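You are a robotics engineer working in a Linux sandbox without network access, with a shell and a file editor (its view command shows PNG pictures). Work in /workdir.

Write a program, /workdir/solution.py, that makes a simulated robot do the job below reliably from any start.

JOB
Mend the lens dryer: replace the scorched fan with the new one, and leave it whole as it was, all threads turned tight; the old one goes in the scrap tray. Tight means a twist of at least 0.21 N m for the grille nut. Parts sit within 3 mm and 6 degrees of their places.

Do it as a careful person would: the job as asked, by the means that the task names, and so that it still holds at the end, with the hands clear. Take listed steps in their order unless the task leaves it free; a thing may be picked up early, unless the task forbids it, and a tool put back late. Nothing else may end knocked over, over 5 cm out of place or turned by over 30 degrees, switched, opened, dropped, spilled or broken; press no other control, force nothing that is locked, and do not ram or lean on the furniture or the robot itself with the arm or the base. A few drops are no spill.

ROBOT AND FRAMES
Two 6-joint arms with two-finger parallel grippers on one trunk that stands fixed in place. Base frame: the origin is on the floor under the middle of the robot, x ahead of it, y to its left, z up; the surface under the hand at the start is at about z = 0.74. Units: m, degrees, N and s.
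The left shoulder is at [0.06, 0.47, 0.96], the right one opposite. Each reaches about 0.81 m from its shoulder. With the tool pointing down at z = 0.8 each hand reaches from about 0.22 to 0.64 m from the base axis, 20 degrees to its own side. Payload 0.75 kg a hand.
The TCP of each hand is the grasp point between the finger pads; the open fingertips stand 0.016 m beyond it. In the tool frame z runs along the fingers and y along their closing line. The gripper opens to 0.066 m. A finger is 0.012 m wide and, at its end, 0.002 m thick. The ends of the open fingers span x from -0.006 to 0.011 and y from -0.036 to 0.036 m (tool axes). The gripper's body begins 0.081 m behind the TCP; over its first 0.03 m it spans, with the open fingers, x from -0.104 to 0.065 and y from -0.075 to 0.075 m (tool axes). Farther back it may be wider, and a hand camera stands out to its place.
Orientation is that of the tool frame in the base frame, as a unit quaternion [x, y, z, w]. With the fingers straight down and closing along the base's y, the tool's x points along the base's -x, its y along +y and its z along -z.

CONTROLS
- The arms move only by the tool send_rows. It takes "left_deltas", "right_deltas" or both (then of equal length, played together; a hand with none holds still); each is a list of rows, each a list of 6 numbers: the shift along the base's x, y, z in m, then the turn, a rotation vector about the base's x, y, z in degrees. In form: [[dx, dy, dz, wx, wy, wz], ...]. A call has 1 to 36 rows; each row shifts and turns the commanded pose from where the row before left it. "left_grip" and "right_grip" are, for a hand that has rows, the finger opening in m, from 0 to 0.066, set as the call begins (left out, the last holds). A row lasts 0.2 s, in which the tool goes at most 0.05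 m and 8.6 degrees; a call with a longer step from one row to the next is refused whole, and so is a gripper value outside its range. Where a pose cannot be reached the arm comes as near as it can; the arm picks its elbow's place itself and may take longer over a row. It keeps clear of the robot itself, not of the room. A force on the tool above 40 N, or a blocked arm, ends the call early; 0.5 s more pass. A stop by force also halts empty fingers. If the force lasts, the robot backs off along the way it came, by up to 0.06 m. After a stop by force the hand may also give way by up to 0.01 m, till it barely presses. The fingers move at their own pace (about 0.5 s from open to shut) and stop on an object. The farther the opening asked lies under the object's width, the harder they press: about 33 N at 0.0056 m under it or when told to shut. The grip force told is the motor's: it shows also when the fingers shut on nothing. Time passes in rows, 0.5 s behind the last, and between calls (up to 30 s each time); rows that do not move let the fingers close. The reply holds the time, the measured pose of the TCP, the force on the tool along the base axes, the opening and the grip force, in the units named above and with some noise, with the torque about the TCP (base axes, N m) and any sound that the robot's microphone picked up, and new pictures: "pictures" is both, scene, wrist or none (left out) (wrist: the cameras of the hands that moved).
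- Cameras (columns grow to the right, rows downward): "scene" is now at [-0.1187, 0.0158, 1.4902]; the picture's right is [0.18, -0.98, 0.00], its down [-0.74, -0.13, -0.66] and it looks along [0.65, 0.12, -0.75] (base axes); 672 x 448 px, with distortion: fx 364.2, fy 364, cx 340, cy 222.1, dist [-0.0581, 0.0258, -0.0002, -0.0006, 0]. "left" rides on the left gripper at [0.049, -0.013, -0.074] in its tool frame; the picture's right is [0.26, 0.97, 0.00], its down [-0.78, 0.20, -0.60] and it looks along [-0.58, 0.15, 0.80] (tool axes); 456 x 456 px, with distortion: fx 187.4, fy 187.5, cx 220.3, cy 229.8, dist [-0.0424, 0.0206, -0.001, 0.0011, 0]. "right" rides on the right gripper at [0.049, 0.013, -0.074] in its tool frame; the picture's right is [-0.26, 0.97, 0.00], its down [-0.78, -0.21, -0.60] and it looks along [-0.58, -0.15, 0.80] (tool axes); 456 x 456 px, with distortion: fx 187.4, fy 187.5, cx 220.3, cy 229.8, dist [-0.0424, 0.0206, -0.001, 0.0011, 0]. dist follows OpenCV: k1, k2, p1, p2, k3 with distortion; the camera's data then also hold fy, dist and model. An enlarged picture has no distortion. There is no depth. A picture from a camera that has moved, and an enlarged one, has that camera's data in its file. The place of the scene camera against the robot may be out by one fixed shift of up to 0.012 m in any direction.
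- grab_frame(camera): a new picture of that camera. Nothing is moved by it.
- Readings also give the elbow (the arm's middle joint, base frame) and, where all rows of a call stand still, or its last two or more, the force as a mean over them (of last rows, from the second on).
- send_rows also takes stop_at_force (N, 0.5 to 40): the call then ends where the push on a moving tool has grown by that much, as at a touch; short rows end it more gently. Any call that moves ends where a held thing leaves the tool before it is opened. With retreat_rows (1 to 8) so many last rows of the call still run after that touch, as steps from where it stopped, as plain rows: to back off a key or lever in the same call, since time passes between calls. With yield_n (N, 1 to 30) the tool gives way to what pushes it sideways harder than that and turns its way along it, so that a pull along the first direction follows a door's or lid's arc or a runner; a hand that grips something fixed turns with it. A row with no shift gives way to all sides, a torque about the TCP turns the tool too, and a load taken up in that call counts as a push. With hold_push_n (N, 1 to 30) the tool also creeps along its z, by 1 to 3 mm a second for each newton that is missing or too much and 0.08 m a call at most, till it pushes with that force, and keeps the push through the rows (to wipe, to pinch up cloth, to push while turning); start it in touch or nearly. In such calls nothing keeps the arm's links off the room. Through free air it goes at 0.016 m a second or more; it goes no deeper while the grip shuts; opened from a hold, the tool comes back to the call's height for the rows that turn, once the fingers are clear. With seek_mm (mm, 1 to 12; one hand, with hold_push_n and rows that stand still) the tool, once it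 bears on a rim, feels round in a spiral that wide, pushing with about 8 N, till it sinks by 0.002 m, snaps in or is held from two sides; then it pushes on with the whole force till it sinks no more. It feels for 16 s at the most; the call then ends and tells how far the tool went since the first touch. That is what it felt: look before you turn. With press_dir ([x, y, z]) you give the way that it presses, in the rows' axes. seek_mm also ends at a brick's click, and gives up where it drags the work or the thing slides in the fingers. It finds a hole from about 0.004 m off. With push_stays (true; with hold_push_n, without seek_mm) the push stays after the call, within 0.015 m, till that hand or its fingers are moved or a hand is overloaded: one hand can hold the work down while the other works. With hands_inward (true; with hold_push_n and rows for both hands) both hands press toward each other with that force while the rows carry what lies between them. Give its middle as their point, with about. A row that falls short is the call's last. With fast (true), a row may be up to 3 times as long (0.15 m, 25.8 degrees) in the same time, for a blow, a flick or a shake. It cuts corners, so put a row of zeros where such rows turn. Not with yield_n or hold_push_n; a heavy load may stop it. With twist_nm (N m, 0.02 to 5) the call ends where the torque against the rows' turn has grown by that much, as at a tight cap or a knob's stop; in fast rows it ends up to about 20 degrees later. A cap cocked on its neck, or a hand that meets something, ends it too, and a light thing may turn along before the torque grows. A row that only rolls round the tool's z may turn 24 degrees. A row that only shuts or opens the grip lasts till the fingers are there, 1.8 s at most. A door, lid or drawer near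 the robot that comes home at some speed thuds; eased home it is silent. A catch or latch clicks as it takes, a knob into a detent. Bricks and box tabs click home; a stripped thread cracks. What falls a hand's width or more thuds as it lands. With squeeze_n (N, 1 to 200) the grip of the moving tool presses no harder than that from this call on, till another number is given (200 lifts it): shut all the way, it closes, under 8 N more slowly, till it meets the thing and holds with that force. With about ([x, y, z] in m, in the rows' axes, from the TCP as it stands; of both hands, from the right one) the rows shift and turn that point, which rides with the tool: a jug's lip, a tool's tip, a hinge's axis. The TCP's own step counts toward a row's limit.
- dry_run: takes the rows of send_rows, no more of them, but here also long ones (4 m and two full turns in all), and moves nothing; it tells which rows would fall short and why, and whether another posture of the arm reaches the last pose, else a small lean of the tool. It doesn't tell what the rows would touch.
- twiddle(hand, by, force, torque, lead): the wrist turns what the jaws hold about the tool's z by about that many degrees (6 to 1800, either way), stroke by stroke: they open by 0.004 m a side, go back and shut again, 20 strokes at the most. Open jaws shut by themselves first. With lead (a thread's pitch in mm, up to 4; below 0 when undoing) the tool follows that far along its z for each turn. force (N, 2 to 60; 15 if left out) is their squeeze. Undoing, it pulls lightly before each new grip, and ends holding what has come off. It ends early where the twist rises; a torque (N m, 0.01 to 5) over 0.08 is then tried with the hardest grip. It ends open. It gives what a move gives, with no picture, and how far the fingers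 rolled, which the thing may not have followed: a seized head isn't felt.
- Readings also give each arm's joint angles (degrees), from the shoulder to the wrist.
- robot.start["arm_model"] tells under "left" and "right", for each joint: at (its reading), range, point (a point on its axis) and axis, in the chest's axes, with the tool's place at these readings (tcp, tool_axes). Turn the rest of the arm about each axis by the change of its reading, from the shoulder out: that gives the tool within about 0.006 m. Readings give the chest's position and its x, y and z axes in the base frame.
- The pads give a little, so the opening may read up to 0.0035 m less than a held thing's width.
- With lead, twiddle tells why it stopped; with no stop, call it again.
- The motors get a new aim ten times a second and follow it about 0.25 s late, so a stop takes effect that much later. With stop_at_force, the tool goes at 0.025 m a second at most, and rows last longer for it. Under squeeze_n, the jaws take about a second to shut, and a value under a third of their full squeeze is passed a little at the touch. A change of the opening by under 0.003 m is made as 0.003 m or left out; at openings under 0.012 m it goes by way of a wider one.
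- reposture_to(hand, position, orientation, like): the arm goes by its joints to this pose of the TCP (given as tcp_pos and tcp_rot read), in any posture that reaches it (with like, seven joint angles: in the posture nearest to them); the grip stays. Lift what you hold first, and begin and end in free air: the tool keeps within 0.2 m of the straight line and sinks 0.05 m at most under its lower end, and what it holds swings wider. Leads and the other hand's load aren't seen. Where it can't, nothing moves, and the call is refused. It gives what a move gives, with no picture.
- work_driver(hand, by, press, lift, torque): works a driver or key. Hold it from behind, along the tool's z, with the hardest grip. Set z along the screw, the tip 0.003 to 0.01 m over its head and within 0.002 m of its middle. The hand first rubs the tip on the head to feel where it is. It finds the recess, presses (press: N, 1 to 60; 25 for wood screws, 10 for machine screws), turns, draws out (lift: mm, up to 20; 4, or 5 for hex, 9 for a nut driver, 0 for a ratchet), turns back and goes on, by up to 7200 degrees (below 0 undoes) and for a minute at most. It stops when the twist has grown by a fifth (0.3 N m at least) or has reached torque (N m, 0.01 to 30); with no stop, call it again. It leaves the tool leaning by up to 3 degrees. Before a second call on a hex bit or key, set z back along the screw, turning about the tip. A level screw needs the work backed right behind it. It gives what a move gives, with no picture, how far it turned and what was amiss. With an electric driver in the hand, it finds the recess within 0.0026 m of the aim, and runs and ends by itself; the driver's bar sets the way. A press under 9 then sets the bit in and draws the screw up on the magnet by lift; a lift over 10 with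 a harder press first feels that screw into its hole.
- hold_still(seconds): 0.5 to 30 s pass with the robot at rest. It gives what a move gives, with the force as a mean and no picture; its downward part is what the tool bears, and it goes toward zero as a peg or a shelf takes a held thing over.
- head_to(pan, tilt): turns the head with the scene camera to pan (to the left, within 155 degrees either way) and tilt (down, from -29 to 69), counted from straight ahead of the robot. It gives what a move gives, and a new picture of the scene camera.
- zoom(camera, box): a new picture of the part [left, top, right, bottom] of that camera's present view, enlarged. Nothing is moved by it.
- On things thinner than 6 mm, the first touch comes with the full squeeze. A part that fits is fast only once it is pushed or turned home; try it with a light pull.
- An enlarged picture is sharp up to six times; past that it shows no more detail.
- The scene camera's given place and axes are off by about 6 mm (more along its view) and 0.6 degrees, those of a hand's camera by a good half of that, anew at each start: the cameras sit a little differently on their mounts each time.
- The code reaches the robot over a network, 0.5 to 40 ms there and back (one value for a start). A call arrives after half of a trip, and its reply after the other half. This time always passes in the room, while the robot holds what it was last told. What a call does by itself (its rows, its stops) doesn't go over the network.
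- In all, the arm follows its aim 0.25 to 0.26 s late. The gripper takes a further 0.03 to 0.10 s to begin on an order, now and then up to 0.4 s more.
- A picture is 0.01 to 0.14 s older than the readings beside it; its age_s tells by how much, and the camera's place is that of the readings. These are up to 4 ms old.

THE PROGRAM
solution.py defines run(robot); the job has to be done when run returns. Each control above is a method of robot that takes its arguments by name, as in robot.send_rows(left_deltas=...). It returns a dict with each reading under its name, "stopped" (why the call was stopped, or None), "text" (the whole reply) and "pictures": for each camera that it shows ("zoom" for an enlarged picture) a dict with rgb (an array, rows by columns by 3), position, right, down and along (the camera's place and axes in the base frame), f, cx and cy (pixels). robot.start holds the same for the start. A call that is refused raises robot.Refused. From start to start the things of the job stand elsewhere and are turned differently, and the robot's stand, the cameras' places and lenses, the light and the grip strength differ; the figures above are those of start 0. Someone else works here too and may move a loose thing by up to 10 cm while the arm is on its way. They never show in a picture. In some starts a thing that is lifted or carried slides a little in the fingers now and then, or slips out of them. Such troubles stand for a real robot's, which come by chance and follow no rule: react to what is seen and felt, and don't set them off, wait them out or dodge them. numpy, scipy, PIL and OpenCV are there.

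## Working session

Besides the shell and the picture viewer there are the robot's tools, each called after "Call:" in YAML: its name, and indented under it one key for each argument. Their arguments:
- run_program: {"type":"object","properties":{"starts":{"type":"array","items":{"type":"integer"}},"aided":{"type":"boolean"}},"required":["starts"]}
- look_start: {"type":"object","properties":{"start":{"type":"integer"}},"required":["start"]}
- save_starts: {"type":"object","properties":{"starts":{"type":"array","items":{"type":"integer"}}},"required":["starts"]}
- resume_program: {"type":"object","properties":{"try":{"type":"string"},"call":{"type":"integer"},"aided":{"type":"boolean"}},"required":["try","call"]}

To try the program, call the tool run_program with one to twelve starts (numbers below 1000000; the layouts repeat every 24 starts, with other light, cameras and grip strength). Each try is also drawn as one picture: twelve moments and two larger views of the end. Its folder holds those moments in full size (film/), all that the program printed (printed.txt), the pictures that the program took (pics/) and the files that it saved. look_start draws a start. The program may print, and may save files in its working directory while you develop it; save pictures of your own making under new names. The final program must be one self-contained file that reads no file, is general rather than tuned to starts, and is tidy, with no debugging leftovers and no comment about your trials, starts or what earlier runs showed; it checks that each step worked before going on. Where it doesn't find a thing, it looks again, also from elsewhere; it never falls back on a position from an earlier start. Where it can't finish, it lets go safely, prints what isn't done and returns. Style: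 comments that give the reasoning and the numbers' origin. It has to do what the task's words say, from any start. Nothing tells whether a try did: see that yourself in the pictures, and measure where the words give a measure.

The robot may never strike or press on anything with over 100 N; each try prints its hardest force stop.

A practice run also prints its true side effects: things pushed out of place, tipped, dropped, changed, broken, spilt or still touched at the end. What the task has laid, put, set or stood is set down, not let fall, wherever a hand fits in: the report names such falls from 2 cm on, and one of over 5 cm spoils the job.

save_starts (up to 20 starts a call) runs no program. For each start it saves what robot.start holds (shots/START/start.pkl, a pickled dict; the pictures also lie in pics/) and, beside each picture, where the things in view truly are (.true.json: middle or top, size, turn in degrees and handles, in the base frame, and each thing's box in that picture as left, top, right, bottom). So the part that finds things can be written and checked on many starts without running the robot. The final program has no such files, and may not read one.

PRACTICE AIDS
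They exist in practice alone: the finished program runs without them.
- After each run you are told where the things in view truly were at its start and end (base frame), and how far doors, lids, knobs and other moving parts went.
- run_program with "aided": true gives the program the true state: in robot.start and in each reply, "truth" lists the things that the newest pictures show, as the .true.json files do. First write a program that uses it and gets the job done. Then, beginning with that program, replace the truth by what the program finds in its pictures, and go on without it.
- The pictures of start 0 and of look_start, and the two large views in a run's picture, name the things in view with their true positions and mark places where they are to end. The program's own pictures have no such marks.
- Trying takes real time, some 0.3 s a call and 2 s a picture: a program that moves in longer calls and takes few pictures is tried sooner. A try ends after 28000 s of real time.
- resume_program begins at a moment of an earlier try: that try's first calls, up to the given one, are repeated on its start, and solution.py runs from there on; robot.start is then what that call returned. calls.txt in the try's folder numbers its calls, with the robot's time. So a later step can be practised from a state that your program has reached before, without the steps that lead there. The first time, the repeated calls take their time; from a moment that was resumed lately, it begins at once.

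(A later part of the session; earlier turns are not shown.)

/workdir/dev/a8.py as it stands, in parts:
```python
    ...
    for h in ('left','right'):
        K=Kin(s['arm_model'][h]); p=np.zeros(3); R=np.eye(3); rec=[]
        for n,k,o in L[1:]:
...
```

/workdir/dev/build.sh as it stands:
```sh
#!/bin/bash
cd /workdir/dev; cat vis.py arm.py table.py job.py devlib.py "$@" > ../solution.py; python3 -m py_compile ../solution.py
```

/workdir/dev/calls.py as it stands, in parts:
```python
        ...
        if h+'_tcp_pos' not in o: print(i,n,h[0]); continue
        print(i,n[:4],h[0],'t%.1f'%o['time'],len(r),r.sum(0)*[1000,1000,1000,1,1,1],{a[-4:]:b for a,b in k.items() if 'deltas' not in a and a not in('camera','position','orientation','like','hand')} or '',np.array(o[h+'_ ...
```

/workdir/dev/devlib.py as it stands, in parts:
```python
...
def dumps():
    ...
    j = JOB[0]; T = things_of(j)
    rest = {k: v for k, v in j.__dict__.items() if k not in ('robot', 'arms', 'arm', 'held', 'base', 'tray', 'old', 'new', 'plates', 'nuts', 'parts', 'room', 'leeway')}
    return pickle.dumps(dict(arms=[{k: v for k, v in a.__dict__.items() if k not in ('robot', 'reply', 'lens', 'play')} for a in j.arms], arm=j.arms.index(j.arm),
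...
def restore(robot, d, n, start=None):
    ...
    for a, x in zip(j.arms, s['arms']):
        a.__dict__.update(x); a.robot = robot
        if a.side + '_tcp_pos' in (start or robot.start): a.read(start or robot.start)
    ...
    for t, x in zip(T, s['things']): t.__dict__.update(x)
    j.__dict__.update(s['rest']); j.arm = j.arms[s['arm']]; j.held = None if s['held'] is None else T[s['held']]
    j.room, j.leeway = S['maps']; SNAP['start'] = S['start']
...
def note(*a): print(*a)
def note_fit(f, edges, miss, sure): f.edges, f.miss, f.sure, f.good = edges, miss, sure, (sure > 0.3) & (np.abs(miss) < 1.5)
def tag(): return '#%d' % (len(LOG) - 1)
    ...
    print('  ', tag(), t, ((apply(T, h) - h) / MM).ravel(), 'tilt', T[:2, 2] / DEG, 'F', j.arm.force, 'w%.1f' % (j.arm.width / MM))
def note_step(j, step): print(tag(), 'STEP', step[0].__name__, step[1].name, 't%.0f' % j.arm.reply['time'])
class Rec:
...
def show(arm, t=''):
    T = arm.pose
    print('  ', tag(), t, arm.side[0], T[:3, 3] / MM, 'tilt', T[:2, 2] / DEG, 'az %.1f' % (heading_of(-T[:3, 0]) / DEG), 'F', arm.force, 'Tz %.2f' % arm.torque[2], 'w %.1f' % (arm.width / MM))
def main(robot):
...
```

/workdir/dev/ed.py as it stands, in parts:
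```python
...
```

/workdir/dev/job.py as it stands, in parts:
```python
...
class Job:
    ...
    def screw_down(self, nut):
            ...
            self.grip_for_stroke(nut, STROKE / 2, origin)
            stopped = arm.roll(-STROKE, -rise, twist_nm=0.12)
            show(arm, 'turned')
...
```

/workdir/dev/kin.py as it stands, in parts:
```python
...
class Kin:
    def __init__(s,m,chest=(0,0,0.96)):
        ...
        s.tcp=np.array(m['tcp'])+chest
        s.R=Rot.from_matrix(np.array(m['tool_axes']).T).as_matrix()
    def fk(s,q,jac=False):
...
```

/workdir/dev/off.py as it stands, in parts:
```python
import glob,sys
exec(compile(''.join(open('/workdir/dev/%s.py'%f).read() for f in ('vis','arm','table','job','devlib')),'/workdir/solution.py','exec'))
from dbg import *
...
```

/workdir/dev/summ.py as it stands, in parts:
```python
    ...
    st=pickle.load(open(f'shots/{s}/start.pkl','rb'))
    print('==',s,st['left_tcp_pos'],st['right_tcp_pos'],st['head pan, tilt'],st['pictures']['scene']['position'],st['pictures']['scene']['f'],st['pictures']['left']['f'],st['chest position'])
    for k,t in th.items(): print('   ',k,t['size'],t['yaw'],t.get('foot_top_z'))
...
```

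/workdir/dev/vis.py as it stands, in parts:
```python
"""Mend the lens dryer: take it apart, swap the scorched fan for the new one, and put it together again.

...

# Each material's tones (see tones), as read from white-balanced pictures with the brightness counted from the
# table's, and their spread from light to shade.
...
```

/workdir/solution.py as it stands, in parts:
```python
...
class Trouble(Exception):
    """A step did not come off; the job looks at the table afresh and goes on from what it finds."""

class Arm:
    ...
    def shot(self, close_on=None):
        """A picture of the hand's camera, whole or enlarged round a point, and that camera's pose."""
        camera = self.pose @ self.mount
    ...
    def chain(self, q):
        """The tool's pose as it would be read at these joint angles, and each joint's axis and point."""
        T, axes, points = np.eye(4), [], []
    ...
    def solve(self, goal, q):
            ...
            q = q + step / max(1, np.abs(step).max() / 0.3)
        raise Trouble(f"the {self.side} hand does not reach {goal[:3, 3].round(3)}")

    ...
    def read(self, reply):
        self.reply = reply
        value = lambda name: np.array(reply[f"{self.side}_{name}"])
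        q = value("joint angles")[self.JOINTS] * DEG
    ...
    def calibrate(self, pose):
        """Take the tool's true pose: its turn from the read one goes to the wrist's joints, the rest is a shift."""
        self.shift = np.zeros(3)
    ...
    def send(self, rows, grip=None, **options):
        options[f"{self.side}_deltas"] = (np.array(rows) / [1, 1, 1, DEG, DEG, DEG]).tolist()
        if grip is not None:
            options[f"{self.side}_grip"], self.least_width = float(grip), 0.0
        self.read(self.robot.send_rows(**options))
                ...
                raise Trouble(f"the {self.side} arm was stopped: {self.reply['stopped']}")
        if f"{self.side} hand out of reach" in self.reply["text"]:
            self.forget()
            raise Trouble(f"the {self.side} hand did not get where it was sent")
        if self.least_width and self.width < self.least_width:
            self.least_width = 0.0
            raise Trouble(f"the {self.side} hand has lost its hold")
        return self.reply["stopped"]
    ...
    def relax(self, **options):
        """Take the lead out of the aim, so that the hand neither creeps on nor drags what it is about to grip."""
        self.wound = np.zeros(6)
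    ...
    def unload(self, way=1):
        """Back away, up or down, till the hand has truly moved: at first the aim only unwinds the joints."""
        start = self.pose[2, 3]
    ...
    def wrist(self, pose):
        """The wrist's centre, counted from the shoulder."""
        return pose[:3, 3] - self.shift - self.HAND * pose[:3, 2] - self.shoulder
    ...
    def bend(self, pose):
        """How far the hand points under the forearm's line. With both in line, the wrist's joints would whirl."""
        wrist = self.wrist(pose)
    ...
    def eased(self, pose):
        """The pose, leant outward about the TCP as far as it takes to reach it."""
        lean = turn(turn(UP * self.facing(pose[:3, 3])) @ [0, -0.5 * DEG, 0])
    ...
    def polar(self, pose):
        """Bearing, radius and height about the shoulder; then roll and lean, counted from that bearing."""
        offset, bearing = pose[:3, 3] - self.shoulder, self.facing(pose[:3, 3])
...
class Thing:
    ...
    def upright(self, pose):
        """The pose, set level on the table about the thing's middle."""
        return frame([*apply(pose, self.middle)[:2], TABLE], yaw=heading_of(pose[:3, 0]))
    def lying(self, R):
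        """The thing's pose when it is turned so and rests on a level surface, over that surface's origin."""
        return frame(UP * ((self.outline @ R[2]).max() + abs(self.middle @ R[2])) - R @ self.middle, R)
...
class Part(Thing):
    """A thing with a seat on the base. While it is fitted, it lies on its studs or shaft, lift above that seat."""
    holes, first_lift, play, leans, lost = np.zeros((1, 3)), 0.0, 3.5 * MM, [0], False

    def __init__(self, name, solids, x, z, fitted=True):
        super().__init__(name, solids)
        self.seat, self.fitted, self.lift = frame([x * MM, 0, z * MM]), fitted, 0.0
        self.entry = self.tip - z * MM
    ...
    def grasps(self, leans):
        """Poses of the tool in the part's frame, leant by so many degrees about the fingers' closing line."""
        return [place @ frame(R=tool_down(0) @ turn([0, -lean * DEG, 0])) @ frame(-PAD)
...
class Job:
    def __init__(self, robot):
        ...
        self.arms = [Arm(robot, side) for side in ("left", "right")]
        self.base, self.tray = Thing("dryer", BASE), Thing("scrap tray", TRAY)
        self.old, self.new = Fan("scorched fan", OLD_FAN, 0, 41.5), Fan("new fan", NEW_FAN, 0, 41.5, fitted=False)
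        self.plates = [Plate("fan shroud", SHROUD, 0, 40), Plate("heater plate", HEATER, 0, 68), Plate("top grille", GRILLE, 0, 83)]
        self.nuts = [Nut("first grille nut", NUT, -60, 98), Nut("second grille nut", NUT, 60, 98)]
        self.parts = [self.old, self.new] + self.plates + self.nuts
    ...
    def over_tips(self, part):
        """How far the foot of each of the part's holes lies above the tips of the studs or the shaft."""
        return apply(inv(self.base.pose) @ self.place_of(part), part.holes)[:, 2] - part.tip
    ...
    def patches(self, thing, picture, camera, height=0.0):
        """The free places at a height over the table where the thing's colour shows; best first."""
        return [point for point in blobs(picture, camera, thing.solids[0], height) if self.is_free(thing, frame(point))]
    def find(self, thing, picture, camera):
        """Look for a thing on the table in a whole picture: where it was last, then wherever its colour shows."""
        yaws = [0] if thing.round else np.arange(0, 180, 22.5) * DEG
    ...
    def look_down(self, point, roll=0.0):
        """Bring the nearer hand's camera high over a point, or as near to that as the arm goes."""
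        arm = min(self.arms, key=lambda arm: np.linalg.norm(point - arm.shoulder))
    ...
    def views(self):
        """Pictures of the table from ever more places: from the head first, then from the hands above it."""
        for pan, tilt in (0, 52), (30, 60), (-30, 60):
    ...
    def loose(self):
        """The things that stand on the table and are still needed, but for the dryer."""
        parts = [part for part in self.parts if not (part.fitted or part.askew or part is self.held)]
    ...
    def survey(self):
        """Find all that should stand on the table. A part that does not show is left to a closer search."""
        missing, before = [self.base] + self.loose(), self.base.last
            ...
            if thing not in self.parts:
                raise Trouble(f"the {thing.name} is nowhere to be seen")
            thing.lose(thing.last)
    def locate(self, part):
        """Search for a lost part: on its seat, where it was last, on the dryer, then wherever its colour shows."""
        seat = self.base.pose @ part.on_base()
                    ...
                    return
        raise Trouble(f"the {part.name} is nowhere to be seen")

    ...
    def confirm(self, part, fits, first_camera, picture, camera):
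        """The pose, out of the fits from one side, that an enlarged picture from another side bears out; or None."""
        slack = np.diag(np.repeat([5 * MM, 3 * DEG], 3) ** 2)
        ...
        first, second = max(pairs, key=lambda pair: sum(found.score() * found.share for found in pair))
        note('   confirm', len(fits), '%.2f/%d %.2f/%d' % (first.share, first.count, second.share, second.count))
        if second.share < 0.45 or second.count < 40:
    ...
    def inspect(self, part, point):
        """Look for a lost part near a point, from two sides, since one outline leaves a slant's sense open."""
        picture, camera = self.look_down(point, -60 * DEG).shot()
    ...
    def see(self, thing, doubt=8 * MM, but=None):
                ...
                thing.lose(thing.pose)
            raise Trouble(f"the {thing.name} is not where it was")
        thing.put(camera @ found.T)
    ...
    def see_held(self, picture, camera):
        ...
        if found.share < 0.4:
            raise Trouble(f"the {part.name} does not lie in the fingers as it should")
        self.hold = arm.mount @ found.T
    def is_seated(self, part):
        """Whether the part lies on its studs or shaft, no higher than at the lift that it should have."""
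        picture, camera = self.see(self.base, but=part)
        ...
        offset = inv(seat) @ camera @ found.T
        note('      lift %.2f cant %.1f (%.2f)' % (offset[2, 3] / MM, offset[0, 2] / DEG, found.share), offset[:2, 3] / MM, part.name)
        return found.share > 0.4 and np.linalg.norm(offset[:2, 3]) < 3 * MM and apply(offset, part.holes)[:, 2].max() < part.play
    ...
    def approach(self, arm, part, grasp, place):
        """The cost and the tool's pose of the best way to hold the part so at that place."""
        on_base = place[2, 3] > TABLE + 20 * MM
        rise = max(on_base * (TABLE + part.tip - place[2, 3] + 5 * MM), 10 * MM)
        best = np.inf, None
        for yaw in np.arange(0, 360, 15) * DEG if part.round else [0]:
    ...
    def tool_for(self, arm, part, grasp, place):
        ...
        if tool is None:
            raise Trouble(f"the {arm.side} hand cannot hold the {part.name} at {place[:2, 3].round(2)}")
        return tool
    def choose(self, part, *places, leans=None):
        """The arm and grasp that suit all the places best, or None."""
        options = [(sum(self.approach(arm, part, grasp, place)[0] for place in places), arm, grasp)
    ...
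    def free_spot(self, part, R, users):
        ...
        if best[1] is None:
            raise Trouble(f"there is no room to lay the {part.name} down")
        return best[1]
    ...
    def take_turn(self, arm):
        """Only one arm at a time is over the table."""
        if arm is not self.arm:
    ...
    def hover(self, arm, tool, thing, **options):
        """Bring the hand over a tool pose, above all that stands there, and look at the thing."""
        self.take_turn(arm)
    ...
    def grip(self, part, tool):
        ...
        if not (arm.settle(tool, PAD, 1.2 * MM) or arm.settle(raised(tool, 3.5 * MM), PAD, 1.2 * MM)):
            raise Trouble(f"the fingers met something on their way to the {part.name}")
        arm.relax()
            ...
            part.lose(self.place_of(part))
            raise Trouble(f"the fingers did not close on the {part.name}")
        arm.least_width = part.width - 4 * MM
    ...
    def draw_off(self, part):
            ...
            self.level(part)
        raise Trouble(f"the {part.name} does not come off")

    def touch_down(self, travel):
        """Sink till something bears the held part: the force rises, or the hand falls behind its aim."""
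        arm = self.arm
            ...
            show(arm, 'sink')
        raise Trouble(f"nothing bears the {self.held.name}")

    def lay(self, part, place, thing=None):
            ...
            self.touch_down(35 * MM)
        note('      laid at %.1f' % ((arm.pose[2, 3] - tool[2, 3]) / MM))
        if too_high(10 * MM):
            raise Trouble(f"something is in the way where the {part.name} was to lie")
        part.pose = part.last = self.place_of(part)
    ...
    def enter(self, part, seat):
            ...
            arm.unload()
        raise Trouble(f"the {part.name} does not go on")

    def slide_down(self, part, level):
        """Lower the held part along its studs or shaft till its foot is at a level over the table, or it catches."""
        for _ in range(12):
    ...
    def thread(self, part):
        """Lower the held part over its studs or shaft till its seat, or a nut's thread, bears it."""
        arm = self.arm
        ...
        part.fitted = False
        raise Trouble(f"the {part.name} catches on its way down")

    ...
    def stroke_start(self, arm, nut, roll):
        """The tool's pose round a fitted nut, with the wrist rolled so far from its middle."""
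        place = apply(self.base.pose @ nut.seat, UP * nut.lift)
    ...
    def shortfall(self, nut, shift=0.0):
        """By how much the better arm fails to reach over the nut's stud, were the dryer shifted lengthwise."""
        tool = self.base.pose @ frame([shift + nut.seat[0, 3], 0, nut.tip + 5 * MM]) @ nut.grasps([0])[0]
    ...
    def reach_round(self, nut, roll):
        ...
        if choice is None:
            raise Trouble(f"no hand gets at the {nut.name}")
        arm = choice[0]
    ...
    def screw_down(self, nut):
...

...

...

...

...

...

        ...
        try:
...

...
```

```bash
cd /workdir/dev; cat > arm.py <<'E'


# ---------------------------------------------------------------------------------------------------------------------
# The arms

# In free air the joints' friction reads as a force against the motion: up to 4 N going down and 7 N going up.
# Clearly more than both means that the hand has caught on something.
DRAG, CAUGHT = 4, 9
ROW_TIME, MOST_ROWS = 0.2, 36
ROW_SHIFT, ROW_TURN = 49 * MM, 8.5 * DEG  # just within what send_rows takes
WIDE_OPEN = 66 * MM


class Trouble(Exception):
    """A step did not come off; the job looks at the table afresh and goes on from what it finds."""


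def easing(seconds):
    """The share of the way that is done after each row, slower at both ends."""
    count = int(np.ceil(seconds / ROW_TIME)) + 1
    pace = np.minimum(np.minimum(np.arange(count), np.arange(count)[::-1]) + 1, 2.5)
    return np.cumsum(pace) / pace.sum()


class Arm:
    """A soft arm and its camera.

    The joints sag and stick, so the hand does not stand where it is told to. The arm therefore keeps its aim (the
    commanded joint angles) apart from the read angles q, and lets the aim lead by the sag and the friction.
    """
    JOINTS = [0, 1, 3, 4, 5, 6]  # of the seven that are read, the third has no range
    # From the arm model: the TCP's distance from the wrist's centre, and upper arm plus forearm less 5 mm.
    HAND, REACH = 0.2, 0.601
    # Measured as aim less reading in free air: each joint's give per N m of load; the lead that it takes to move it,
    # unloaded and as a share of its sag; and by how much that lead scatters.
    GIVE = np.array([0, 0.003, 0.0022, 0.008, 0.011, 0])
    STICK, STICK_LOADED = np.array([0.27, 0.08, 0.15, 0.15, 0, 0.23]) * DEG, np.array([0, 0.56, 0.75, 0, 0, 0])
    SLACK = np.array([0.1, 0.25, 0.25, 0.15, 0.3, 0.3]) * DEG

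    def __init__(self, robot, side):
        self.robot, self.side = robot, side
        model, chest = robot.start["arm_model"][side], np.array(robot.start["chest position"])
        self.rest = np.array(model["at"])[self.JOINTS] * DEG
        self.points = np.array(model["point"])[self.JOINTS] + chest
        self.axes = unit(np.array(model["axis"])[self.JOINTS])
        self.tool = frame(model["tcp"] + chest, Rotation.from_matrix(np.transpose(model["tool_axes"])).as_matrix())
        self.shoulder = self.points[1]
        self.shift, self.offsets = np.zeros(3), np.zeros(6)  # errors of the readings, see calibrate
        self.bias = np.zeros(6)                              # error of the aim as it is kept here, see wind
        self.read(robot.start)
        self.reset_aim()
        self.parked, self.calibrated = False, False
        self.least_width = 0.0                               # under this opening, the held part is gone
        data = robot.start["pictures"][side]
        self.white = white_point(data["rgb"])
        self.lens = Picture(data, self.white)
        self.mount = fit_mount(self.lens, self.width, inv(self.pose) @ self.lens.told)

    # Kinematics

    def chain(self, q):
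        """The tool's pose as it would be read at these joint angles, and each joint's axis and point."""
        T, axes, points = np.eye(4), [], []
        for axis, point, angle in zip(self.axes, self.points, q - self.rest):
            axes.append(T[:3, :3] @ axis)
            points.append(apply(T, point))
            R = turn(axis * angle)
            T = T @ frame(point - R @ point, R)
        return T @ self.tool, np.array(axes), np.array(points)

    def jacobian(self, q, point=(0, 0, 0)):
        T, axes, points = self.chain(q)
        return T, np.vstack([np.cross(axes, apply(T, point) - points).T, axes.T])

    def solve(self, goal, q):
        """The joint angles near q at which the tool would be read at the goal."""
        for _ in range(40):
            T, J = self.jacobian(q)
            miss = way_to(T, goal)
            if np.abs(miss).max() < 1e-6:
                return q
            step = np.linalg.solve(J.T @ J + 1e-8 * np.eye(6), J.T @ miss)
            q = q + step / max(1, np.abs(step).max() / 0.3)
        raise Trouble(f"the {self.side} hand does not reach {goal[:3, 3].round(3)}")

    @property
    def pose(self):
        """The tool's true pose, as far as it is known."""
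        return frame(self.shift) @ self.chain(self.q + self.offsets)[0]

    def joints_for(self, pose, near):
        return self.solve(frame(-self.shift) @ pose, near + self.offsets) - self.offsets

    def calibrate(self, pose):
        """Take the tool's true pose: its turn from the read one goes to the wrist's joints, the rest is a shift."""
        self.shift = np.zeros(3)
        for _ in range(4):
            T, J = self.jacobian(self.q + self.offsets)
            self.offsets[3:] += np.linalg.solve(J[3:, 3:], way_to(T, pose)[3:])
        self.shift, self.calibrated = (pose - self.pose)[:3, 3], True

    def facing(self, point):
        return heading_of(point - self.shoulder)

    def wrist(self, pose):
        """The wrist's centre, counted from the shoulder."""
        return pose[:3, 3] - self.shift - self.HAND * pose[:3, 2] - self.shoulder

    def stretch(self, pose):
        """How far the wrist would lie beyond the arm's reach. Low down, the shoulder's end of range shortens that."""
        wrist = self.wrist(pose)
        return np.linalg.norm(wrist) - self.REACH + 0.15 * max(0.04 - wrist[2], 0)

    def bend(self, pose):
        """How far the hand points under the forearm's line. With both in line, the wrist's joints would whirl."""
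        wrist = self.wrist(pose)
        slope = np.arcsin(unit(wrist)[2]) - np.arccos(min(np.linalg.norm(wrist) / self.REACH, 1))
        under = turn(UP * heading_of(wrist)) @ [np.sin(slope), 0, -np.cos(slope)]
        return np.arcsin(np.clip(under @ pose[:3, 2], -1, 1))

    def eased(self, pose):
        """The pose, leant outward about the TCP as far as it takes to reach it."""
        lean = turn(turn(UP * self.facing(pose[:3, 3])) @ [0, -0.5 * DEG, 0])
        for _ in range(90):
            if self.stretch(pose) < 0:
                break
            pose = frame(pose[:3, 3], lean @ pose[:3, :3])
        return pose

    def polar(self, pose):
        """Bearing, radius and height about the shoulder; then roll and lean, counted from that bearing."""
        offset, bearing = pose[:3, 3] - self.shoulder, self.facing(pose[:3, 3])
        R = turn(-UP * bearing) @ pose[:3, :3]
        lean = unit(np.cross(R[:, 2], UP)) * lean_of(pose)
        return np.r_[bearing, np.hypot(*offset[:2]), pose[2, 3], heading_of(-turn(-lean) @ R[:, 0]), lean[:2]]

    def wrist_steps(self, point, ways):
        """Steps of the wrist's joints alone that shift a point of the tool along x and y and turn it about z."""
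        J = self.jacobian(self.q + self.offsets, point)[1]
        return np.linalg.solve(J[[0, 1, 5], 3:], ways).T @ np.eye(6)[3:]

    # Softness

    def sag(self, q):
        """How far the joints give under the weights (kg) of elbow, forearm and hand that go with GIVE."""
        T, axes, points = self.chain(q)
        torque = np.zeros(6)
        for joints, mass, at in ((2, 0.17, points[2]), (3, 0.69, points[4]), (6, 0.7, apply(T, -UP * self.HAND / 2))):
            torque[:joints] += (np.cross(at - points, -9.81 * mass * UP) * axes).sum(1)[:joints]
        return torque * self.GIVE

    def friction(self, q):
        """How far the aim has to lead each joint to move it."""
        return self.STICK + np.abs(self.sag(q)) * self.STICK_LOADED

    def wound_on(self, lead, step, q):
        """The lead after a step. It grows faster than the step, so that a joint that turns back sticks only briefly."""
        return np.clip(lead + 2.5 * step, -self.friction(q), self.friction(q))

    def wind(self):
        """How far the aim leads each joint now. In free air friction bounds that, which mends a wrongly kept aim."""
        lead = self.aim - self.q + self.sag(self.q)
        bound = self.friction(self.q) + self.SLACK
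        wind = np.clip(lead - self.bias, -bound, bound)
        self.bias = lead - wind
        return wind

    def reset_aim(self):
        """At first, and after a stop, the robot holds the hand where it stands."""
        self.aim, self.lead = self.q - self.sag(self.q), np.zeros(6)

    # Talking to the robot

    def read(self, reply):
        def value(name):
            return np.array(reply[f"{self.side}_{name}"])

        # A joint's tenth of a degree is a millimetre at the hand. The TCP's pose refines it, each weighed by its noise.
        q = value("joint angles")[self.JOINTS] * DEG
        T, J = self.jacobian(q)
        miss = way_to(T, frame(value("tcp_pos"), Rotation.from_quat(value("tcp_rot")).as_matrix()))
        weight = 1 / np.repeat([0.12 * MM, 0.06 * DEG], 3)
        A = J * weight[:, None]
        self.q = q + np.linalg.solve(A.T @ A + np.eye(6) / (0.035 * DEG) ** 2, A.T @ (weight * miss))
        self.force, self.width = value("contact_force"), float(value("width"))
        self.twist = -value("torque") @ T[:3, 2]  # against turning clockwise, as seen from above

    def shot(self, close_on=None):
        """A picture of the hand's camera, whole or enlarged round a point, and that camera's pose."""
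        camera = self.pose @ self.mount
        if close_on is None:
            data = self.robot.grab_frame(camera=self.side)["pictures"][self.side]
        else:
            half = self.lens.width // 5
            middle = np.clip(self.lens.project(apply(inv(camera), close_on)), half, 4 * half).astype(int)
            box = np.r_[middle - half, middle + half].tolist()
            data = self.robot.zoom(camera=self.side, box=box)["pictures"]["zoom"]
        picture = Picture(data, self.white)
        hide_fingers(picture, self.mount, self.width)
        return picture, camera

    def send(self, rows, grip=None, **options):
        """Send rows. Only a stop at a twist that was asked for is returned; any other mishap is a trouble."""
        options[f"{self.side}_deltas"] = (np.array(rows) / [1, 1, 1, DEG, DEG, DEG]).tolist()
        if grip is not None:
            options[f"{self.side}_grip"], self.least_width = float(grip), 0.0
        reply = self.robot.send_rows(**options)
        self.read(reply)
        if reply["stopped"]:
            self.reset_aim()
            if "twist_nm" not in options:
                raise Trouble(f"the {self.side} arm was stopped: {reply['stopped']}")
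        if f"{self.side} hand out of reach" in reply["text"]:
            self.reset_aim()
            raise Trouble(f"the {self.side} hand did not get where it was sent")
        if self.least_width and self.width < self.least_width:
            self.least_width = 0.0
            raise Trouble(f"the {self.side} hand has lost its hold")
        return reply["stopped"]

    def play(self, aims, **options):
        """Take the aim through joint angles, one row to each where the rows' limits allow."""
        poses = [self.chain(aim)[0] for aim in [self.aim] + aims]
        rows = []
        for row in map(way_to, poses, poses[1:]):
            pieces = 1 + int(max(np.linalg.norm(row[:3]) / ROW_SHIFT, np.linalg.norm(row[3:]) / ROW_TURN))
            rows += [row / pieces] * pieces
        self.aim = aims[-1]
        for k in range(0, len(rows), MOST_ROWS):
            self.send(rows[k:k + MOST_ROWS], **options)

    def anchor(self):
        """Rows are relative, and a stop leaves the robot's own aim in doubt. Naming the pose outright ends that."""
        self.aim, self.bias = self.aim - self.bias, np.zeros(6)
        T = self.chain(self.aim)[0]
        self.read(self.robot.reposture_to(hand=self.side, position=T[:3, 3].tolist(),
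                                          orientation=Rotation.from_matrix(T[:3, :3]).as_quat().tolist(),
                                          like=np.insert(self.aim / DEG, 2, 0).tolist()))

    # Moves in free air: these go by where the hand is

    def follow(self, path, **options):
        self.lead, aims = self.wind(), []
        for before, q in zip([self.q] + path, path):
            self.lead = self.wound_on(self.lead, q - before, q)
            aims.append(q - self.sag(q) + self.bias + self.lead)
        self.play(aims, **options)

    def move(self, goal, speed=0.1):
        """A straight line to the goal, turning by 35 degrees a second at most, which a row still takes."""
        start, path = self.pose, [self.q]
        way = way_to(start, goal)
        for share in easing(max(np.linalg.norm(way[:3]) / speed, np.linalg.norm(way[3:]) / (35 * DEG))):
            path.append(self.joints_for(self.eased(moved(start, share * way)), path[-1]))
        self.follow(path[1:])

    def travel(self, goal, level, **options):
        """Up to the level, round the shoulder and down again: so the wrist never passes the end of its roll."""
        corners = np.repeat([self.polar(self.pose), self.polar(goal)], 2, 0)
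        corners[1:3, 2] = np.maximum(corners[1:3, 2], level)
        speeds, path = [30 * DEG, 0.2, 0.15, 36 * DEG, 20 * DEG, 20 * DEG], [self.q]
        for a, b in zip(corners, corners[1:]):
            seconds = (np.abs(b - a) / speeds).max()
            for share in easing(seconds) if seconds else ():
                bearing, radius, z, roll, *lean = a + share * (b - a)
                pose = (frame(self.shoulder * [1, 1, 0], yaw=bearing)
                        @ frame([radius, 0, z], turn(lean + [0]) @ tool_down(roll)))
                path.append(self.joints_for(self.eased(pose), path[-1]))
        self.follow(path[1:], **options)

    def steer(self, goal, point, sink=0.0):
        """Bring a point of the tool over its place in the goal by the wrist alone, whose friction counts least."""
        J = self.jacobian(self.q + self.offsets, point)[1]
        step = self.wrist_steps(point, way_to(self.pose, goal, point)[[0, 1, 5]])
        step += np.linalg.solve(J, [0, 0, -sink, 0, 0, 0])
        wind, friction = self.wind(), self.friction(self.q)
        bound = np.maximum(friction, np.abs(wind))
        more = np.where(friction > 0, np.clip(wind + 2.5 * step, -bound, bound) - wind, 0)
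        self.lead = np.clip(wind + more, -friction, friction)
        self.play([self.aim + step + more])

    def settle(self, goal, point, tolerance):
        """Bring a point of the tool to its place in the goal. It tells whether the way down was free."""
        for _ in range(8):
            miss, spin = way_to(self.pose, goal, point).reshape(2, 3)
            if self.force[2] > CAUGHT + 1 and miss[2] < 1.8 * MM:
                return False
            # The wrist alone makes up for 3.5 mm at the cost of a degree of lean; more takes the whole arm.
            if np.linalg.norm(miss[:2]) > 3.5 * MM or abs(miss[2]) > 1.8 * MM or np.linalg.norm(spin[:2]) > 1.2 * DEG:
                self.move(goal, 0.03)
            elif np.linalg.norm(miss[:2]) > tolerance or abs(spin[2]) > tolerance / 0.1:
                self.steer(goal, point)
            else:
                break
        return True

    def relax(self):
        """Take the lead out of the aim, so that the hand neither creeps on nor drags what it is about to grip."""
        self.lead = np.zeros(6)
        self.play([self.aim - self.wind() * [1, 1, 1, 0, 0, 0]])

    # Moves in touch with something: these shift the aim, wherever the hand has got to

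    def nudge(self, shift=(0, 0, 0), spin=(0, 0, 0), rows=1, **options):
        row = np.r_[shift, spin] / rows
        for _ in range(rows):
            self.aim = self.solve(moved(self.chain(self.aim)[0], row), self.aim)
        return self.send([row] * rows, **options)

    def roll(self, angle, rise=0.0, step=15 * DEG, **options):
        """Turn the wrist's last joint, anticlockwise as seen from above. Such a row may turn by up to 24 degrees."""
        axis = -self.chain(self.aim)[0][:3, 2]
        return self.nudge(axis * rise, axis * angle, int(np.ceil(abs(angle) / step)), **options)

    def slide(self, rise, speed=0.025):
        """Straight up or down, for a hand that a stud guides."""
        count = int(np.ceil(abs(rise) / speed / ROW_TIME))
        before, aims = self.q, [self.aim]
        for k in range(1, count + 1):
            q = self.joints_for(raised(self.pose, rise * k / count), before)
            lead = self.wound_on(self.lead, q - before, q)
            aims.append(aims[-1] + q - before - self.sag(q) + self.sag(before) + lead - self.lead)
            before, self.lead = q, lead
        self.play(aims[1:])

    def unload(self, way=1):
        """Back away, up or down, till the hand has truly moved: at first the aim only unwinds the joints."""
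        start = self.pose[2, 3]
        for _ in range(8):
            self.slide(way * 4 * MM)
            if way * (self.pose[2, 3] - start) > 3 * MM or way * self.force[2] < -CAUGHT:
                break

    def wiggle(self, point):
        """Rock a point of the tool both ways and then the tool about it, dying away so that no strain is left."""
        ways = turn(UP * heading_of(self.pose[:3, 0])) * [3.5 * MM, 3.5 * MM, 2.5 * DEG]
        self.play([self.aim + share * step for step in self.wrist_steps(point, ways)
                   for share in (1, 1, -1, -1, 0.7, 0.7, -0.4, 0)])
E
```

```text
(no output)
```

```bash
cd /workdir/dev; cat > job.py <<'E'


# ---------------------------------------------------------------------------------------------------------------------
# The things of the job

# Heights over the table, measured like the models. At its shoulder a stud's thread ends and its plain shank begins.
STUD_TIP, STUD_SHOULDER, SHAFT_TIP = 111 * MM, 98 * MM, 60 * MM
PITCH, THREAD = 1 * MM, 6 * MM  # the studs' M6 pitch, and how far a nut runs from its first turn to its seat
# Heights of the TCP: one from which the camera looks with a held part 2 cm over the studs, and one for longer ways.
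LOOK_LEVEL, TRAVEL_LEVEL = TABLE + 155 * MM, TABLE + 200 * MM
PAD = np.array([1, 0, 12]) * MM  # where the fingers grip, in the tool frame: on the pads, 4 mm short of their tips
STROKE = 324 * DEG               # a nut is turned in strokes that leave a margin in the wrist's range of 350 degrees
# The job asks for 0.21 N m, and the reading may be out by 0.06. From about 0.45 N m on, the dryer would turn along.
TIGHT, TIGHTEN_TO = 0.27, 0.33
MOST_LEAN = 37 * DEG  # with the fingers at the table, the gripper's body clears it up to this lean
TRUNK = 0.15          # the hands stay ahead of this x, clear of the robot
ASIDES = np.array([[0, 0, 0], [1, 0, 0], [-1, 0, 0], [0, 1, 0], [0, -1, 0]])
MOST_TRIES, MOST_TROUBLES = 6, 11  # of one step, and in all; past these, trying again does more harm than good


def hand_points(opening):
    """Points on the outside of the hand in the tool frame, from its given sizes and the fingers' outline."""
    finger = [[x, y, z] for z, y, xs in ((16, 3, (-6, 11)), (-20, 18, (-15, 0, 16)),
                                         (-48, 35, (-26, 0, 20, 34)), (-48, 60, (20, 34))) for x in xs]
    finger = np.array(finger) * MM + [0, opening / 2, 0]
    body = [[x, y, -81] for x in np.linspace(-104, 65, 12) for y in np.linspace(-75, 75, 11) if x > -45 or abs(y) < 35]
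    fittings = [[x, y, z] for x, z in ((35, -62), (50, -62), (68, -62), (80, -95), (-130, -120))
                for y in range(-30, 31, 15)]
    wrist = [[x, y, z] for z in range(-110, -240, -25) for x in range(-45, 46, 30) for y in range(-45, 46, 30)]
    return np.vstack([finger, finger * [1, -1, 1], np.array(body + fittings + wrist) * MM])


class Thing:
    """Something of the job. Its pose is None while that is unknown, and last is where it was known last."""
    is_round, fitted, askew = False, False, False

    def __init__(self, name, solids):
        self.name, self.solids, self.pose, self.last = name, solids, None, np.eye(4)
        self.middle = UP * max(solid.z1 for solid in solids) / 2
        self.outline = np.vstack([shape.outline()[0][::6] for shape in solids[0].shapes]) @ np.eye(2, 3)

    def upright(self, pose):
        """The pose, set level on the table about the thing's middle."""
        return frame([*apply(pose, self.middle)[:2], TABLE], yaw=heading_of(pose[:3, 0]))

    def lying(self, R):
        """The thing's pose when it is turned so and rests on a level surface, over that surface's origin."""
        return frame(UP * ((self.outline @ R[2]).max() + abs(self.middle @ R[2])) - R @ self.middle, R)

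    def put(self, pose):
        """Take a new pose. Every thing looks the same after a half turn; its ends keep their names."""
        self.pose = self.last = pose @ frame(yaw=np.pi * (pose[:3, 0] @ self.last[:3, 0] < 0))


class Part(Thing):
    """A thing with a seat on the base. While it is fitted, it lies on its studs or shaft, lift above that seat.

    Each kind has: holes, for the studs or the shaft, whose tip is at that height; a width where it is gripped, and
    an opening that leaves a centimetre on each side; first_lift, at which it rests when it is just put on; play,
    the lift that a picture may wrongly show; leans of the hand to hold it by; and tilts at which it may lie when lost.
    """
    holes, first_lift, play, leans, lost = np.zeros((1, 3)), 0.0, 3.5 * MM, [0], False

    def __init__(self, name, solids, x, z, fitted=True):
        super().__init__(name, solids)
        self.seat, self.fitted, self.lift = frame([x * MM, 0, z * MM]), fitted, 0.0

    def on_base(self):
        return raised(self.seat, self.lift)

    def lose(self, pose):
        """The part has to be looked for, beginning at this pose."""
        self.lost, self.fitted, self.askew, self.pose, self.last = True, False, True, None, pose

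    def turn_up(self, pose):
        """The lost part was found at this pose. If that is nearly flat on the table, or on edge, it is just so."""
        slant = np.pi - lean_of(pose)
        rest = np.round(slant / (90 * DEG)) * 90 * DEG
        R = turn(unit(np.cross(UP, pose[:3, 2])) * (rest - slant)) @ pose[:3, :3]
        place = frame(self.upright(pose)[:3, 3]) @ self.lying(R)
        rests = np.abs(apply(place - pose, self.outline)).max() < 10 * MM
        self.lost, self.askew = False, rest > 0 or not rests
        self.put(place if rests else pose)

    def grasps(self, leans):
        """Poses of the tool in the part's frame, leant by so many degrees about the fingers' closing line."""
        return [place @ frame(R=tool_down(0) @ turn([0, -lean * DEG, 0])) @ frame(-PAD)
                for lean in leans for place in self.pad_places(lean * DEG)]


class Nut(Part):
    is_round, tip, width, opening, first_lift, tilts = True, STUD_TIP, 27 * MM, 50 * MM, THREAD, [[0, 90]]
    snug, twist = False, 0.0  # whether it is run down on the grille, and the twist that it has borne there

    def pad_places(self, lean):
        """On the rim, toward the side from which the hand comes."""
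        return [frame(UP * (8.5 + 3.5 * np.cos(lean)) * MM)]


class Fan(Part):
    is_round, tip, width, opening, tilts = True, SHAFT_TIP, 16 * MM, 36 * MM, [[0, 30]]
    leans = range(0, 31, 5)  # the shaft may lie beyond the reach of an upright hand

    def pad_places(self, lean):
        """On the hub, with even a leaning fingertip above the blades."""
        back = 7 * MM * max(np.sin(lean), 0)
        return [frame([back, 0, 21 * MM + back])]


class Plate(Part):
    tip, width, opening, play, tilts = STUD_TIP, 23 * MM, 45 * MM, 5 * MM, [[0, 25], [25, 0]]
    holes = np.array([[-60, 0, 0], [60, 0, 0]]) * MM

    def pad_places(self, _):
        """The disc is too wide for the gripper, so on either ear, with the fingertips above the plate below."""
        ear = frame([-55.5 * MM, 0, max(10 * MM, 2 * self.middle[2] - 12 * MM)])
        return [ear, frame(yaw=np.pi) @ ear]


# ---------------------------------------------------------------------------------------------------------------------
# The job

class Job:
    def __init__(self, robot):
        self.robot = robot
        self.arms = [Arm(robot, side) for side in ("left", "right")]
        self.base, self.tray = Thing("dryer", BASE), Thing("scrap tray", TRAY)
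        # Seats in mm: the fan stops just above the housing, and each of the others lies on the one before.
        self.old, self.new = Fan("scorched fan", OLD_FAN, 0, 41.5), Fan("new fan", NEW_FAN, 0, 41.5, fitted=False)
        self.plates = [Plate("fan shroud", SHROUD, 0, 40), Plate("heater plate", HEATER, 0, 68),
                       Plate("top grille", GRILLE, 0, 83)]
        self.nuts = [Nut("first grille nut", NUT, -60, 98), Nut("second grille nut", NUT, 60, 98)]
        self.parts = [self.old, self.new] + self.plates + self.nuts
        self.arm, self.held, self.hold = self.arms[0], None, None  # the arm at work, its part, and that in its frame
        self.room, self.leeway = None, None                        # see map_table
        self.home = np.zeros(3)                                    # where the dryer is to end
        self.scrapped, self.checked, self.tries = False, False, []

    # Where things are

    def place_of(self, thing):
        if thing is self.held:
            return self.arm.pose @ self.hold
        return self.base.pose @ thing.on_base() if thing.fitted else thing.pose

    def goal_of(self, part):
        return raised(self.tray.pose, 4 * MM) if part is self.old else self.base.pose @ part.seat

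    def over_tips(self, part):
        """How far the foot of each of the part's holes lies above the tips of the studs or the shaft."""
        return apply(inv(self.base.pose) @ self.place_of(part), part.holes)[:, 2] - part.tip

    def is_in_tray(self, part):
        return part.pose is not None and TRAY_FLOOR.distance(apply(inv(self.tray.pose) @ part.pose, part.holes))[0] < 0

    def bodies(self, without=(), seen_from=np.eye(4)):
        """Solids and pose of each thing whose place is known."""
        things = [thing for thing in [self.base, self.tray] + self.parts if thing not in without]
        return [(thing.solids, inv(seen_from) @ self.place_of(thing)) for thing in things
                if thing is self.held or (self.base if thing.fitted else thing).pose is not None]

    def loose(self):
        """The things that stand on the table and are still needed, but for the dryer."""
        parts = [part for part in self.parts if not (part.fitted or part.askew or part is self.held)]
        return [part for part in parts if part is not self.old] if self.scrapped else [self.tray] + parts

    def is_free(self, thing, pose):
        """Whether the thing can be there: not in the leaflet with its pictures of the parts, nor in another thing."""
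        middle = apply(pose, thing.middle)
        for solids, T in self.bodies([thing, self.held]):
            local = apply(inv(T), [middle])
            twin = solids is thing.solids and solids[0].shapes[0].distance(local) < 8 * MM
            if twin or any(solid.distance(local) < 0 for solid in solids):
                return False
        return self.leeway is None or lookup(self.leeway, middle) > 10 * MM

    # Finding things

    def match(self, thing, picture, camera, guess, doubt, lean, but=None):
        """Fit a thing, with the parts on it, that stands within doubt of the guess; the camera may be off by lean."""
        group = [part for part in self.parts if thing is self.base and part.fitted and part not in (self.held, but)]
        parts = [(thing.solids, np.eye(4))] + [(part.solids, part.on_base()) for part in group]
        guess = inv(camera) @ (guess if thing.askew else thing.upright(guess))
        spread = [doubt, doubt, 0.13 * lean, lean, lean, doubt / 0.1]  # lengths and angles tied by a hand's breadth
        radius = 1.3 * doubt * picture.f[0] / np.linalg.norm(guess[:3, 3])
        found = fit(picture, parts, guess, spread, self.bodies([thing] + group, camera), radius, thing.middle)
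        if doubt <= 8 * MM or found.share < 0.3:
            return found
        # A fit from afar may have stuck on the way, so fresh ones start out from it.
        guesses = [camera @ found.T @ frame(yaw=yaw * DEG) for yaw in ([0] if thing.is_round else [0, -7, 7])]
        return max((self.match(thing, picture, camera, guess, 8 * MM, lean, but) for guess in guesses), key=Fit.score)

    def least_share(self, thing):
        """The share of a thing's edges that has to show. A lost part may hide half of the dryer."""
        return 0.25 if thing is self.base and any(part.lost for part in self.parts) else SEEN

    def patches(self, thing, picture, camera, height=0.0):
        """The free places at a height over the table where the thing's colour shows; best first."""
        return [point for point in blobs(picture, camera, thing.solids[0], height) if self.is_free(thing, frame(point))]

    def find(self, thing, picture, camera):
        """Look for a thing on the table in a whole picture: where it was last, then wherever its colour shows."""
        yaws = [0] if thing.is_round else np.arange(0, 180, 22.5) * DEG
        patches = [[frame(point, yaw=yaw) for yaw in yaws] for point in self.patches(thing, picture, camera)[:5]]
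        least, best = self.least_share(thing) + 0.15, None  # among many guesses, chance fits better than in one
        for guesses in [[thing.last]] + patches:
            for guess in guesses:
                found = self.match(thing, picture, camera, guess, 30 * MM, 2.5 * DEG)
                if (found.share > least and found.count > 50 and self.is_free(thing, camera @ found.T)
                        and (best is None or found.score() > best.score())):
                    best = found
            if best is not None and best.share > PLAIN + 0.1:
                break
        note('find', thing.name, best and (int(best.count), round(float(best.share), 2), (camera @ best.T - thing.last)[:2, 3] / MM))
        if best is not None:
            thing.put(thing.upright(camera @ best.T))
        return best is not None

    def glance(self, pan=0, tilt=52):
        """A picture of the head's camera, by default of the whole table, and that camera's pose."""
        data = self.robot.head_to(pan=pan, tilt=tilt)["pictures"]["scene"]
        picture = Picture(data, white_point(data["rgb"]))
        return picture, picture.told

    def look_down(self, point, roll=0.0):
        """Bring the nearer hand's camera high over a point, or as near to that as the arm goes."""
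        arm = min(self.arms, key=lambda arm: np.linalg.norm(point - arm.shoulder))
        self.take_turn(arm)
        R = tool_down(arm.facing(point) + roll)
        offset = (point + 15 * MM * R[:, 0] - arm.shoulder)[:2]
        offset = unit(offset) * np.clip(np.linalg.norm(offset), 0.2, 0.62)
        arm.travel(frame([*(arm.shoulder[:2] + offset), TRAVEL_LEVEL], R), TRAVEL_LEVEL, grip=WIDE_OPEN)
        return arm

    def views(self):
        """Pictures of the table from ever more places: from the head first, then from the hands above it."""
        for pan, tilt in (0, 52), (30, 60), (-30, 60):
            for arm in self.arms:
                self.park(arm)
            yield self.glance(pan, tilt)
        for y in [] if self.held else [0.3, 0.1, -0.1, -0.3]:
            yield self.look_down(np.array([0.45, y, TABLE])).shot()

    def survey(self):
        """Find all that should stand on the table. A part that does not show is left to a closer search."""
        missing, before = [self.base] + self.loose(), self.base.last
        for thing in missing:
            thing.pose = None
        for picture, camera in self.views():
            missing = [thing for thing in missing if not self.find(thing, picture, camera)]
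            if self.room is None:
                self.room, self.leeway = map_table(picture, camera, self.bodies())
            if not missing:
                break
        # The dryer's home is where it is first seen, or where someone else has put it since.
        jump = (self.base.last - before)[:3, 3]
        if np.linalg.norm(jump) > 25 * MM:
            self.home = self.home + jump
        for thing in missing:
            if thing not in self.parts:
                raise Trouble(f"the {thing.name} is nowhere to be seen")
            thing.lose(thing.last)

    def locate(self, part):
        """Search for a lost part: on its seat, where it was last, on the dryer, then wherever its colour shows."""
        seat = self.base.pose @ part.on_base()
        choice = self.choose(part, seat)
        if choice and np.linalg.norm((part.last - seat)[:2, 3]) < 40 * MM:
            arm, grasp = choice
            self.hover(arm, self.tool_for(arm, part, grasp, seat), grip=part.opening)
            if self.is_seated(part):
                part.lost, part.fitted, part.askew = False, True, False
                return
        patches = (point for view in self.views() for point in self.patches(part, *view)[:3])
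        searched = []
        for point in itertools.chain([part.last[:3, 3], self.base.pose[:3, 3]], patches):
            on_table = lookup(self.room, point) > -0.1
            if on_table and all(np.linalg.norm((point - other)[:2]) > 40 * MM for other in searched):
                searched.append(point)
                if self.inspect(part, point):
                    return
        raise Trouble(f"the {part.name} is nowhere to be seen")

    def inspect(self, part, point):
        """Look for a lost part near a point, from two sides, since one outline leaves a slant's sense open."""
        picture, camera = self.look_down(point, -60 * DEG).shot()
        fits = self.candidates(part, point, picture, camera)
        if not fits:
            return False
        point = apply(camera @ fits[0].T, part.middle)
        pose = self.confirm(part, fits, camera, *self.look_down(point, 60 * DEG).shot(point))
        if pose is not None:
            part.turn_up(pose)
            note('  ', tag(), 'located', part.name, apply(pose, part.middle) / MM, 'axis', pose[:3, 2] * 100, part.askew)
        return pose is not None

    def candidates(self, part, point, picture, camera):
        """Fits of a part that lies anyhow near a point, on the table, the housing or the stack; best first."""
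        yaws = np.arange(0, 360, 22.5) * DEG
        turns = [turn(UP * yaw) for yaw in yaws[:1 if part.is_round else 8]]
        turns += [turn(UP * yaw) @ turn(np.r_[tilt, 0] * DEG) for tilt in part.tilts for yaw in yaws]
        fits = []
        for height, lean in (0, 1.5 * DEG), (35 * MM, 12 * DEG), (90 * MM, 12 * DEG):
            places = [place for place in self.patches(part, picture, camera, height)
                      if np.linalg.norm((place - point)[:2]) < 0.12]
            fits += [self.match(part, picture, camera, frame(place) @ part.lying(R), 25 * MM, lean)
                     for place in places[:2] + [np.r_[point[:2], TABLE + height]] for R in turns]
        fits = [found for found in fits if found.share > SEEN and self.is_free(part, camera @ found.T)]
        return sorted(fits, key=Fit.score, reverse=True)

    def confirm(self, part, fits, first_camera, picture, camera):
        """The pose, out of the fits from one side, that an enlarged picture from another side bears out; or None."""
        slack = np.diag(np.repeat([5 * MM, 3 * DEG], 3) ** 2)  # the arm's error changes with its posture
        others, change = self.bodies([part], camera), inv(camera) @ first_camera
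        seconds = [fit(picture, [(part.solids, np.eye(4))], change @ first.T, first.cov + slack, others, 25,
                       part.middle) for first in fits]
        _, second = max(zip(fits, seconds), key=lambda pair: sum(found.score() * found.share for found in pair))
        note('   confirm', len(fits), '%.2f/%d %.2f/%d' % (_.share, _.count, second.share, second.count))
        if second.share < SEEN or second.count < 40:
            return None
        if part in self.nuts and is_flipped(picture, second.T):
            return camera @ second.T @ frame(UP * (NUT[0].z0 + NUT[0].z1), turn([np.pi, 0, 0]))
        return camera @ second.T

    def see(self, thing, doubt=8 * MM, but=None):
        """Measure a thing under the hand, and the part in the hand, in one picture."""
        picture, camera = self.arm.shot()
        if self.held:
            self.see_held(picture, camera)
        # An arm's lean is known best at the dryer, where it is calibrated, and to the given 4 degrees before that.
        lean = 4 if not self.arm.calibrated else 2 if thing.askew else 0.4 if thing is self.base else 1
        fits = []
        for aside in ASIDES * 0.7 * doubt:
            fits.append(self.match(thing, picture, camera, frame(aside) @ thing.pose, doubt, lean * DEG, but))
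            if fits[-1].share > PLAIN:
                break
        found = max(fits, key=Fit.score)
        note_see(self, thing, found, camera)
        if found.share < self.least_share(thing):
            if thing in self.parts:
                thing.lose(thing.pose)
            raise Trouble(f"the {thing.name} is not where it was")
        thing.put(camera @ found.T)
        return picture, camera

    def see_held(self, picture, camera):
        """Measure how the part lies in the fingers: about as before, or else after a slide."""
        arm, part, fits = self.arm, self.held, []
        for slip, swing, radius in (2 * MM, 2 * DEG, 12), (6 * MM, 10 * DEG, 30):
            fits.append(fit(picture, [(part.solids, np.eye(4))], inv(arm.mount) @ self.hold, [slip] * 3 + [swing] * 3,
                            self.bodies([part], camera), radius, apply(inv(self.hold), PAD)))
            if fits[-1].share > PLAIN:
                break
        found = fits[-1] if fits[-1].share > fits[0].share + 0.15 else fits[0]
        note_held(self, found)
        if found.share < SEEN - 0.05:  # the fingers' shade takes some of its edges
            raise Trouble(f"the {part.name} does not lie in the fingers as it should")
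        self.hold = arm.mount @ found.T

    def is_seated(self, part):
        """Whether the part lies on its studs or shaft, no higher than at the lift that it should have."""
        picture, camera = self.see(self.base, but=part)
        seat, cant = self.base.pose @ part.on_base(), 3 * DEG if part in self.plates else 0.2 * DEG
        found = fit(picture, [(part.solids, np.eye(4))], inv(camera) @ seat,
                    [0.5 * MM, 0.5 * MM, 5 * MM, 0.2 * DEG, cant, 0.2 * DEG], self.bodies([part], camera))
        offset = inv(seat) @ camera @ found.T
        note('      lift %.2f cant %.1f (%.2f)' % (offset[2, 3] / MM, offset[0, 2] / DEG, found.share), offset[:2, 3] / MM, part.name)
        return (found.share > SEEN - 0.05 and np.linalg.norm(offset[:2, 3]) < 3 * MM
                and apply(offset, part.holes)[:, 2].max() < part.play)

    # Choosing arms, grasps and places

    def clearance(self, points, without):
        """The least distance of the points from all but some things. The leaflet leans back by about 20 degrees."""
        gap = (lookup(self.leeway, points) + 0.35 * (points[:, 2] - TABLE)).min()
        for solids, T in self.bodies(without):
            local = apply(inv(T), points)
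            for solid in solids:
                low = local[local[:, 2] < solid.z1 + gap]
                if len(low):
                    gap = min(gap, solid.distance(low).min())
        return gap

    def approach(self, arm, part, grasp, place):
        """The cost and the tool's pose of the best way to hold the part so at that place.

        Each term of the cost is about 1 where it begins to matter: reach, lean, the wrist's roll and room for the hand.
        """
        on_base = place[2, 3] > TABLE + 20 * MM
        rise = max(on_base * (TABLE + part.tip - place[2, 3] + 5 * MM), 10 * MM)
        best = np.inf, None
        for yaw in np.arange(0, 360, 15) * DEG if part.is_round else [0]:
            tool = place @ frame(yaw=yaw) @ grasp
            roll, lean = arm.polar(tool)[3], lean_of(tool)
            # On the studs the hand has to keep its lean up to their tips. On the table it may be eased a little.
            stretch = arm.stretch(raised(tool, rise)) + (0 if on_base else 10 * MM)
            cost = np.exp(stretch / (15 * MM)) + lean / (15 * DEG) + (roll / (150 * DEG)) ** 2
            if (stretch < (0 if on_base else 25 * MM) and arm.bend(tool) > 19 * DEG and lean < MOST_LEAN + 3 * DEG
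                    and abs(roll) + lean < 170 * DEG and cost < best[0]):
                points = apply(tool, hand_points(part.opening))
                gap = self.clearance(points, [part])
                cost += 3 * np.exp(-gap / (10 * MM))
                if gap > 0 and points[:, 2].min() > TABLE - 2 * MM and points[:, 0].min() > TRUNK and cost < best[0]:
                    best = cost, tool
        return best

    def tool_for(self, arm, part, grasp, place):
        tool = self.approach(arm, part, grasp, place)[1]
        if tool is None:
            raise Trouble(f"the {arm.side} hand cannot hold the {part.name} at {place[:2, 3].round(2)}")
        return tool

    def choose(self, part, *places, leans=None):
        """The arm and grasp that suit all the places best, or None."""
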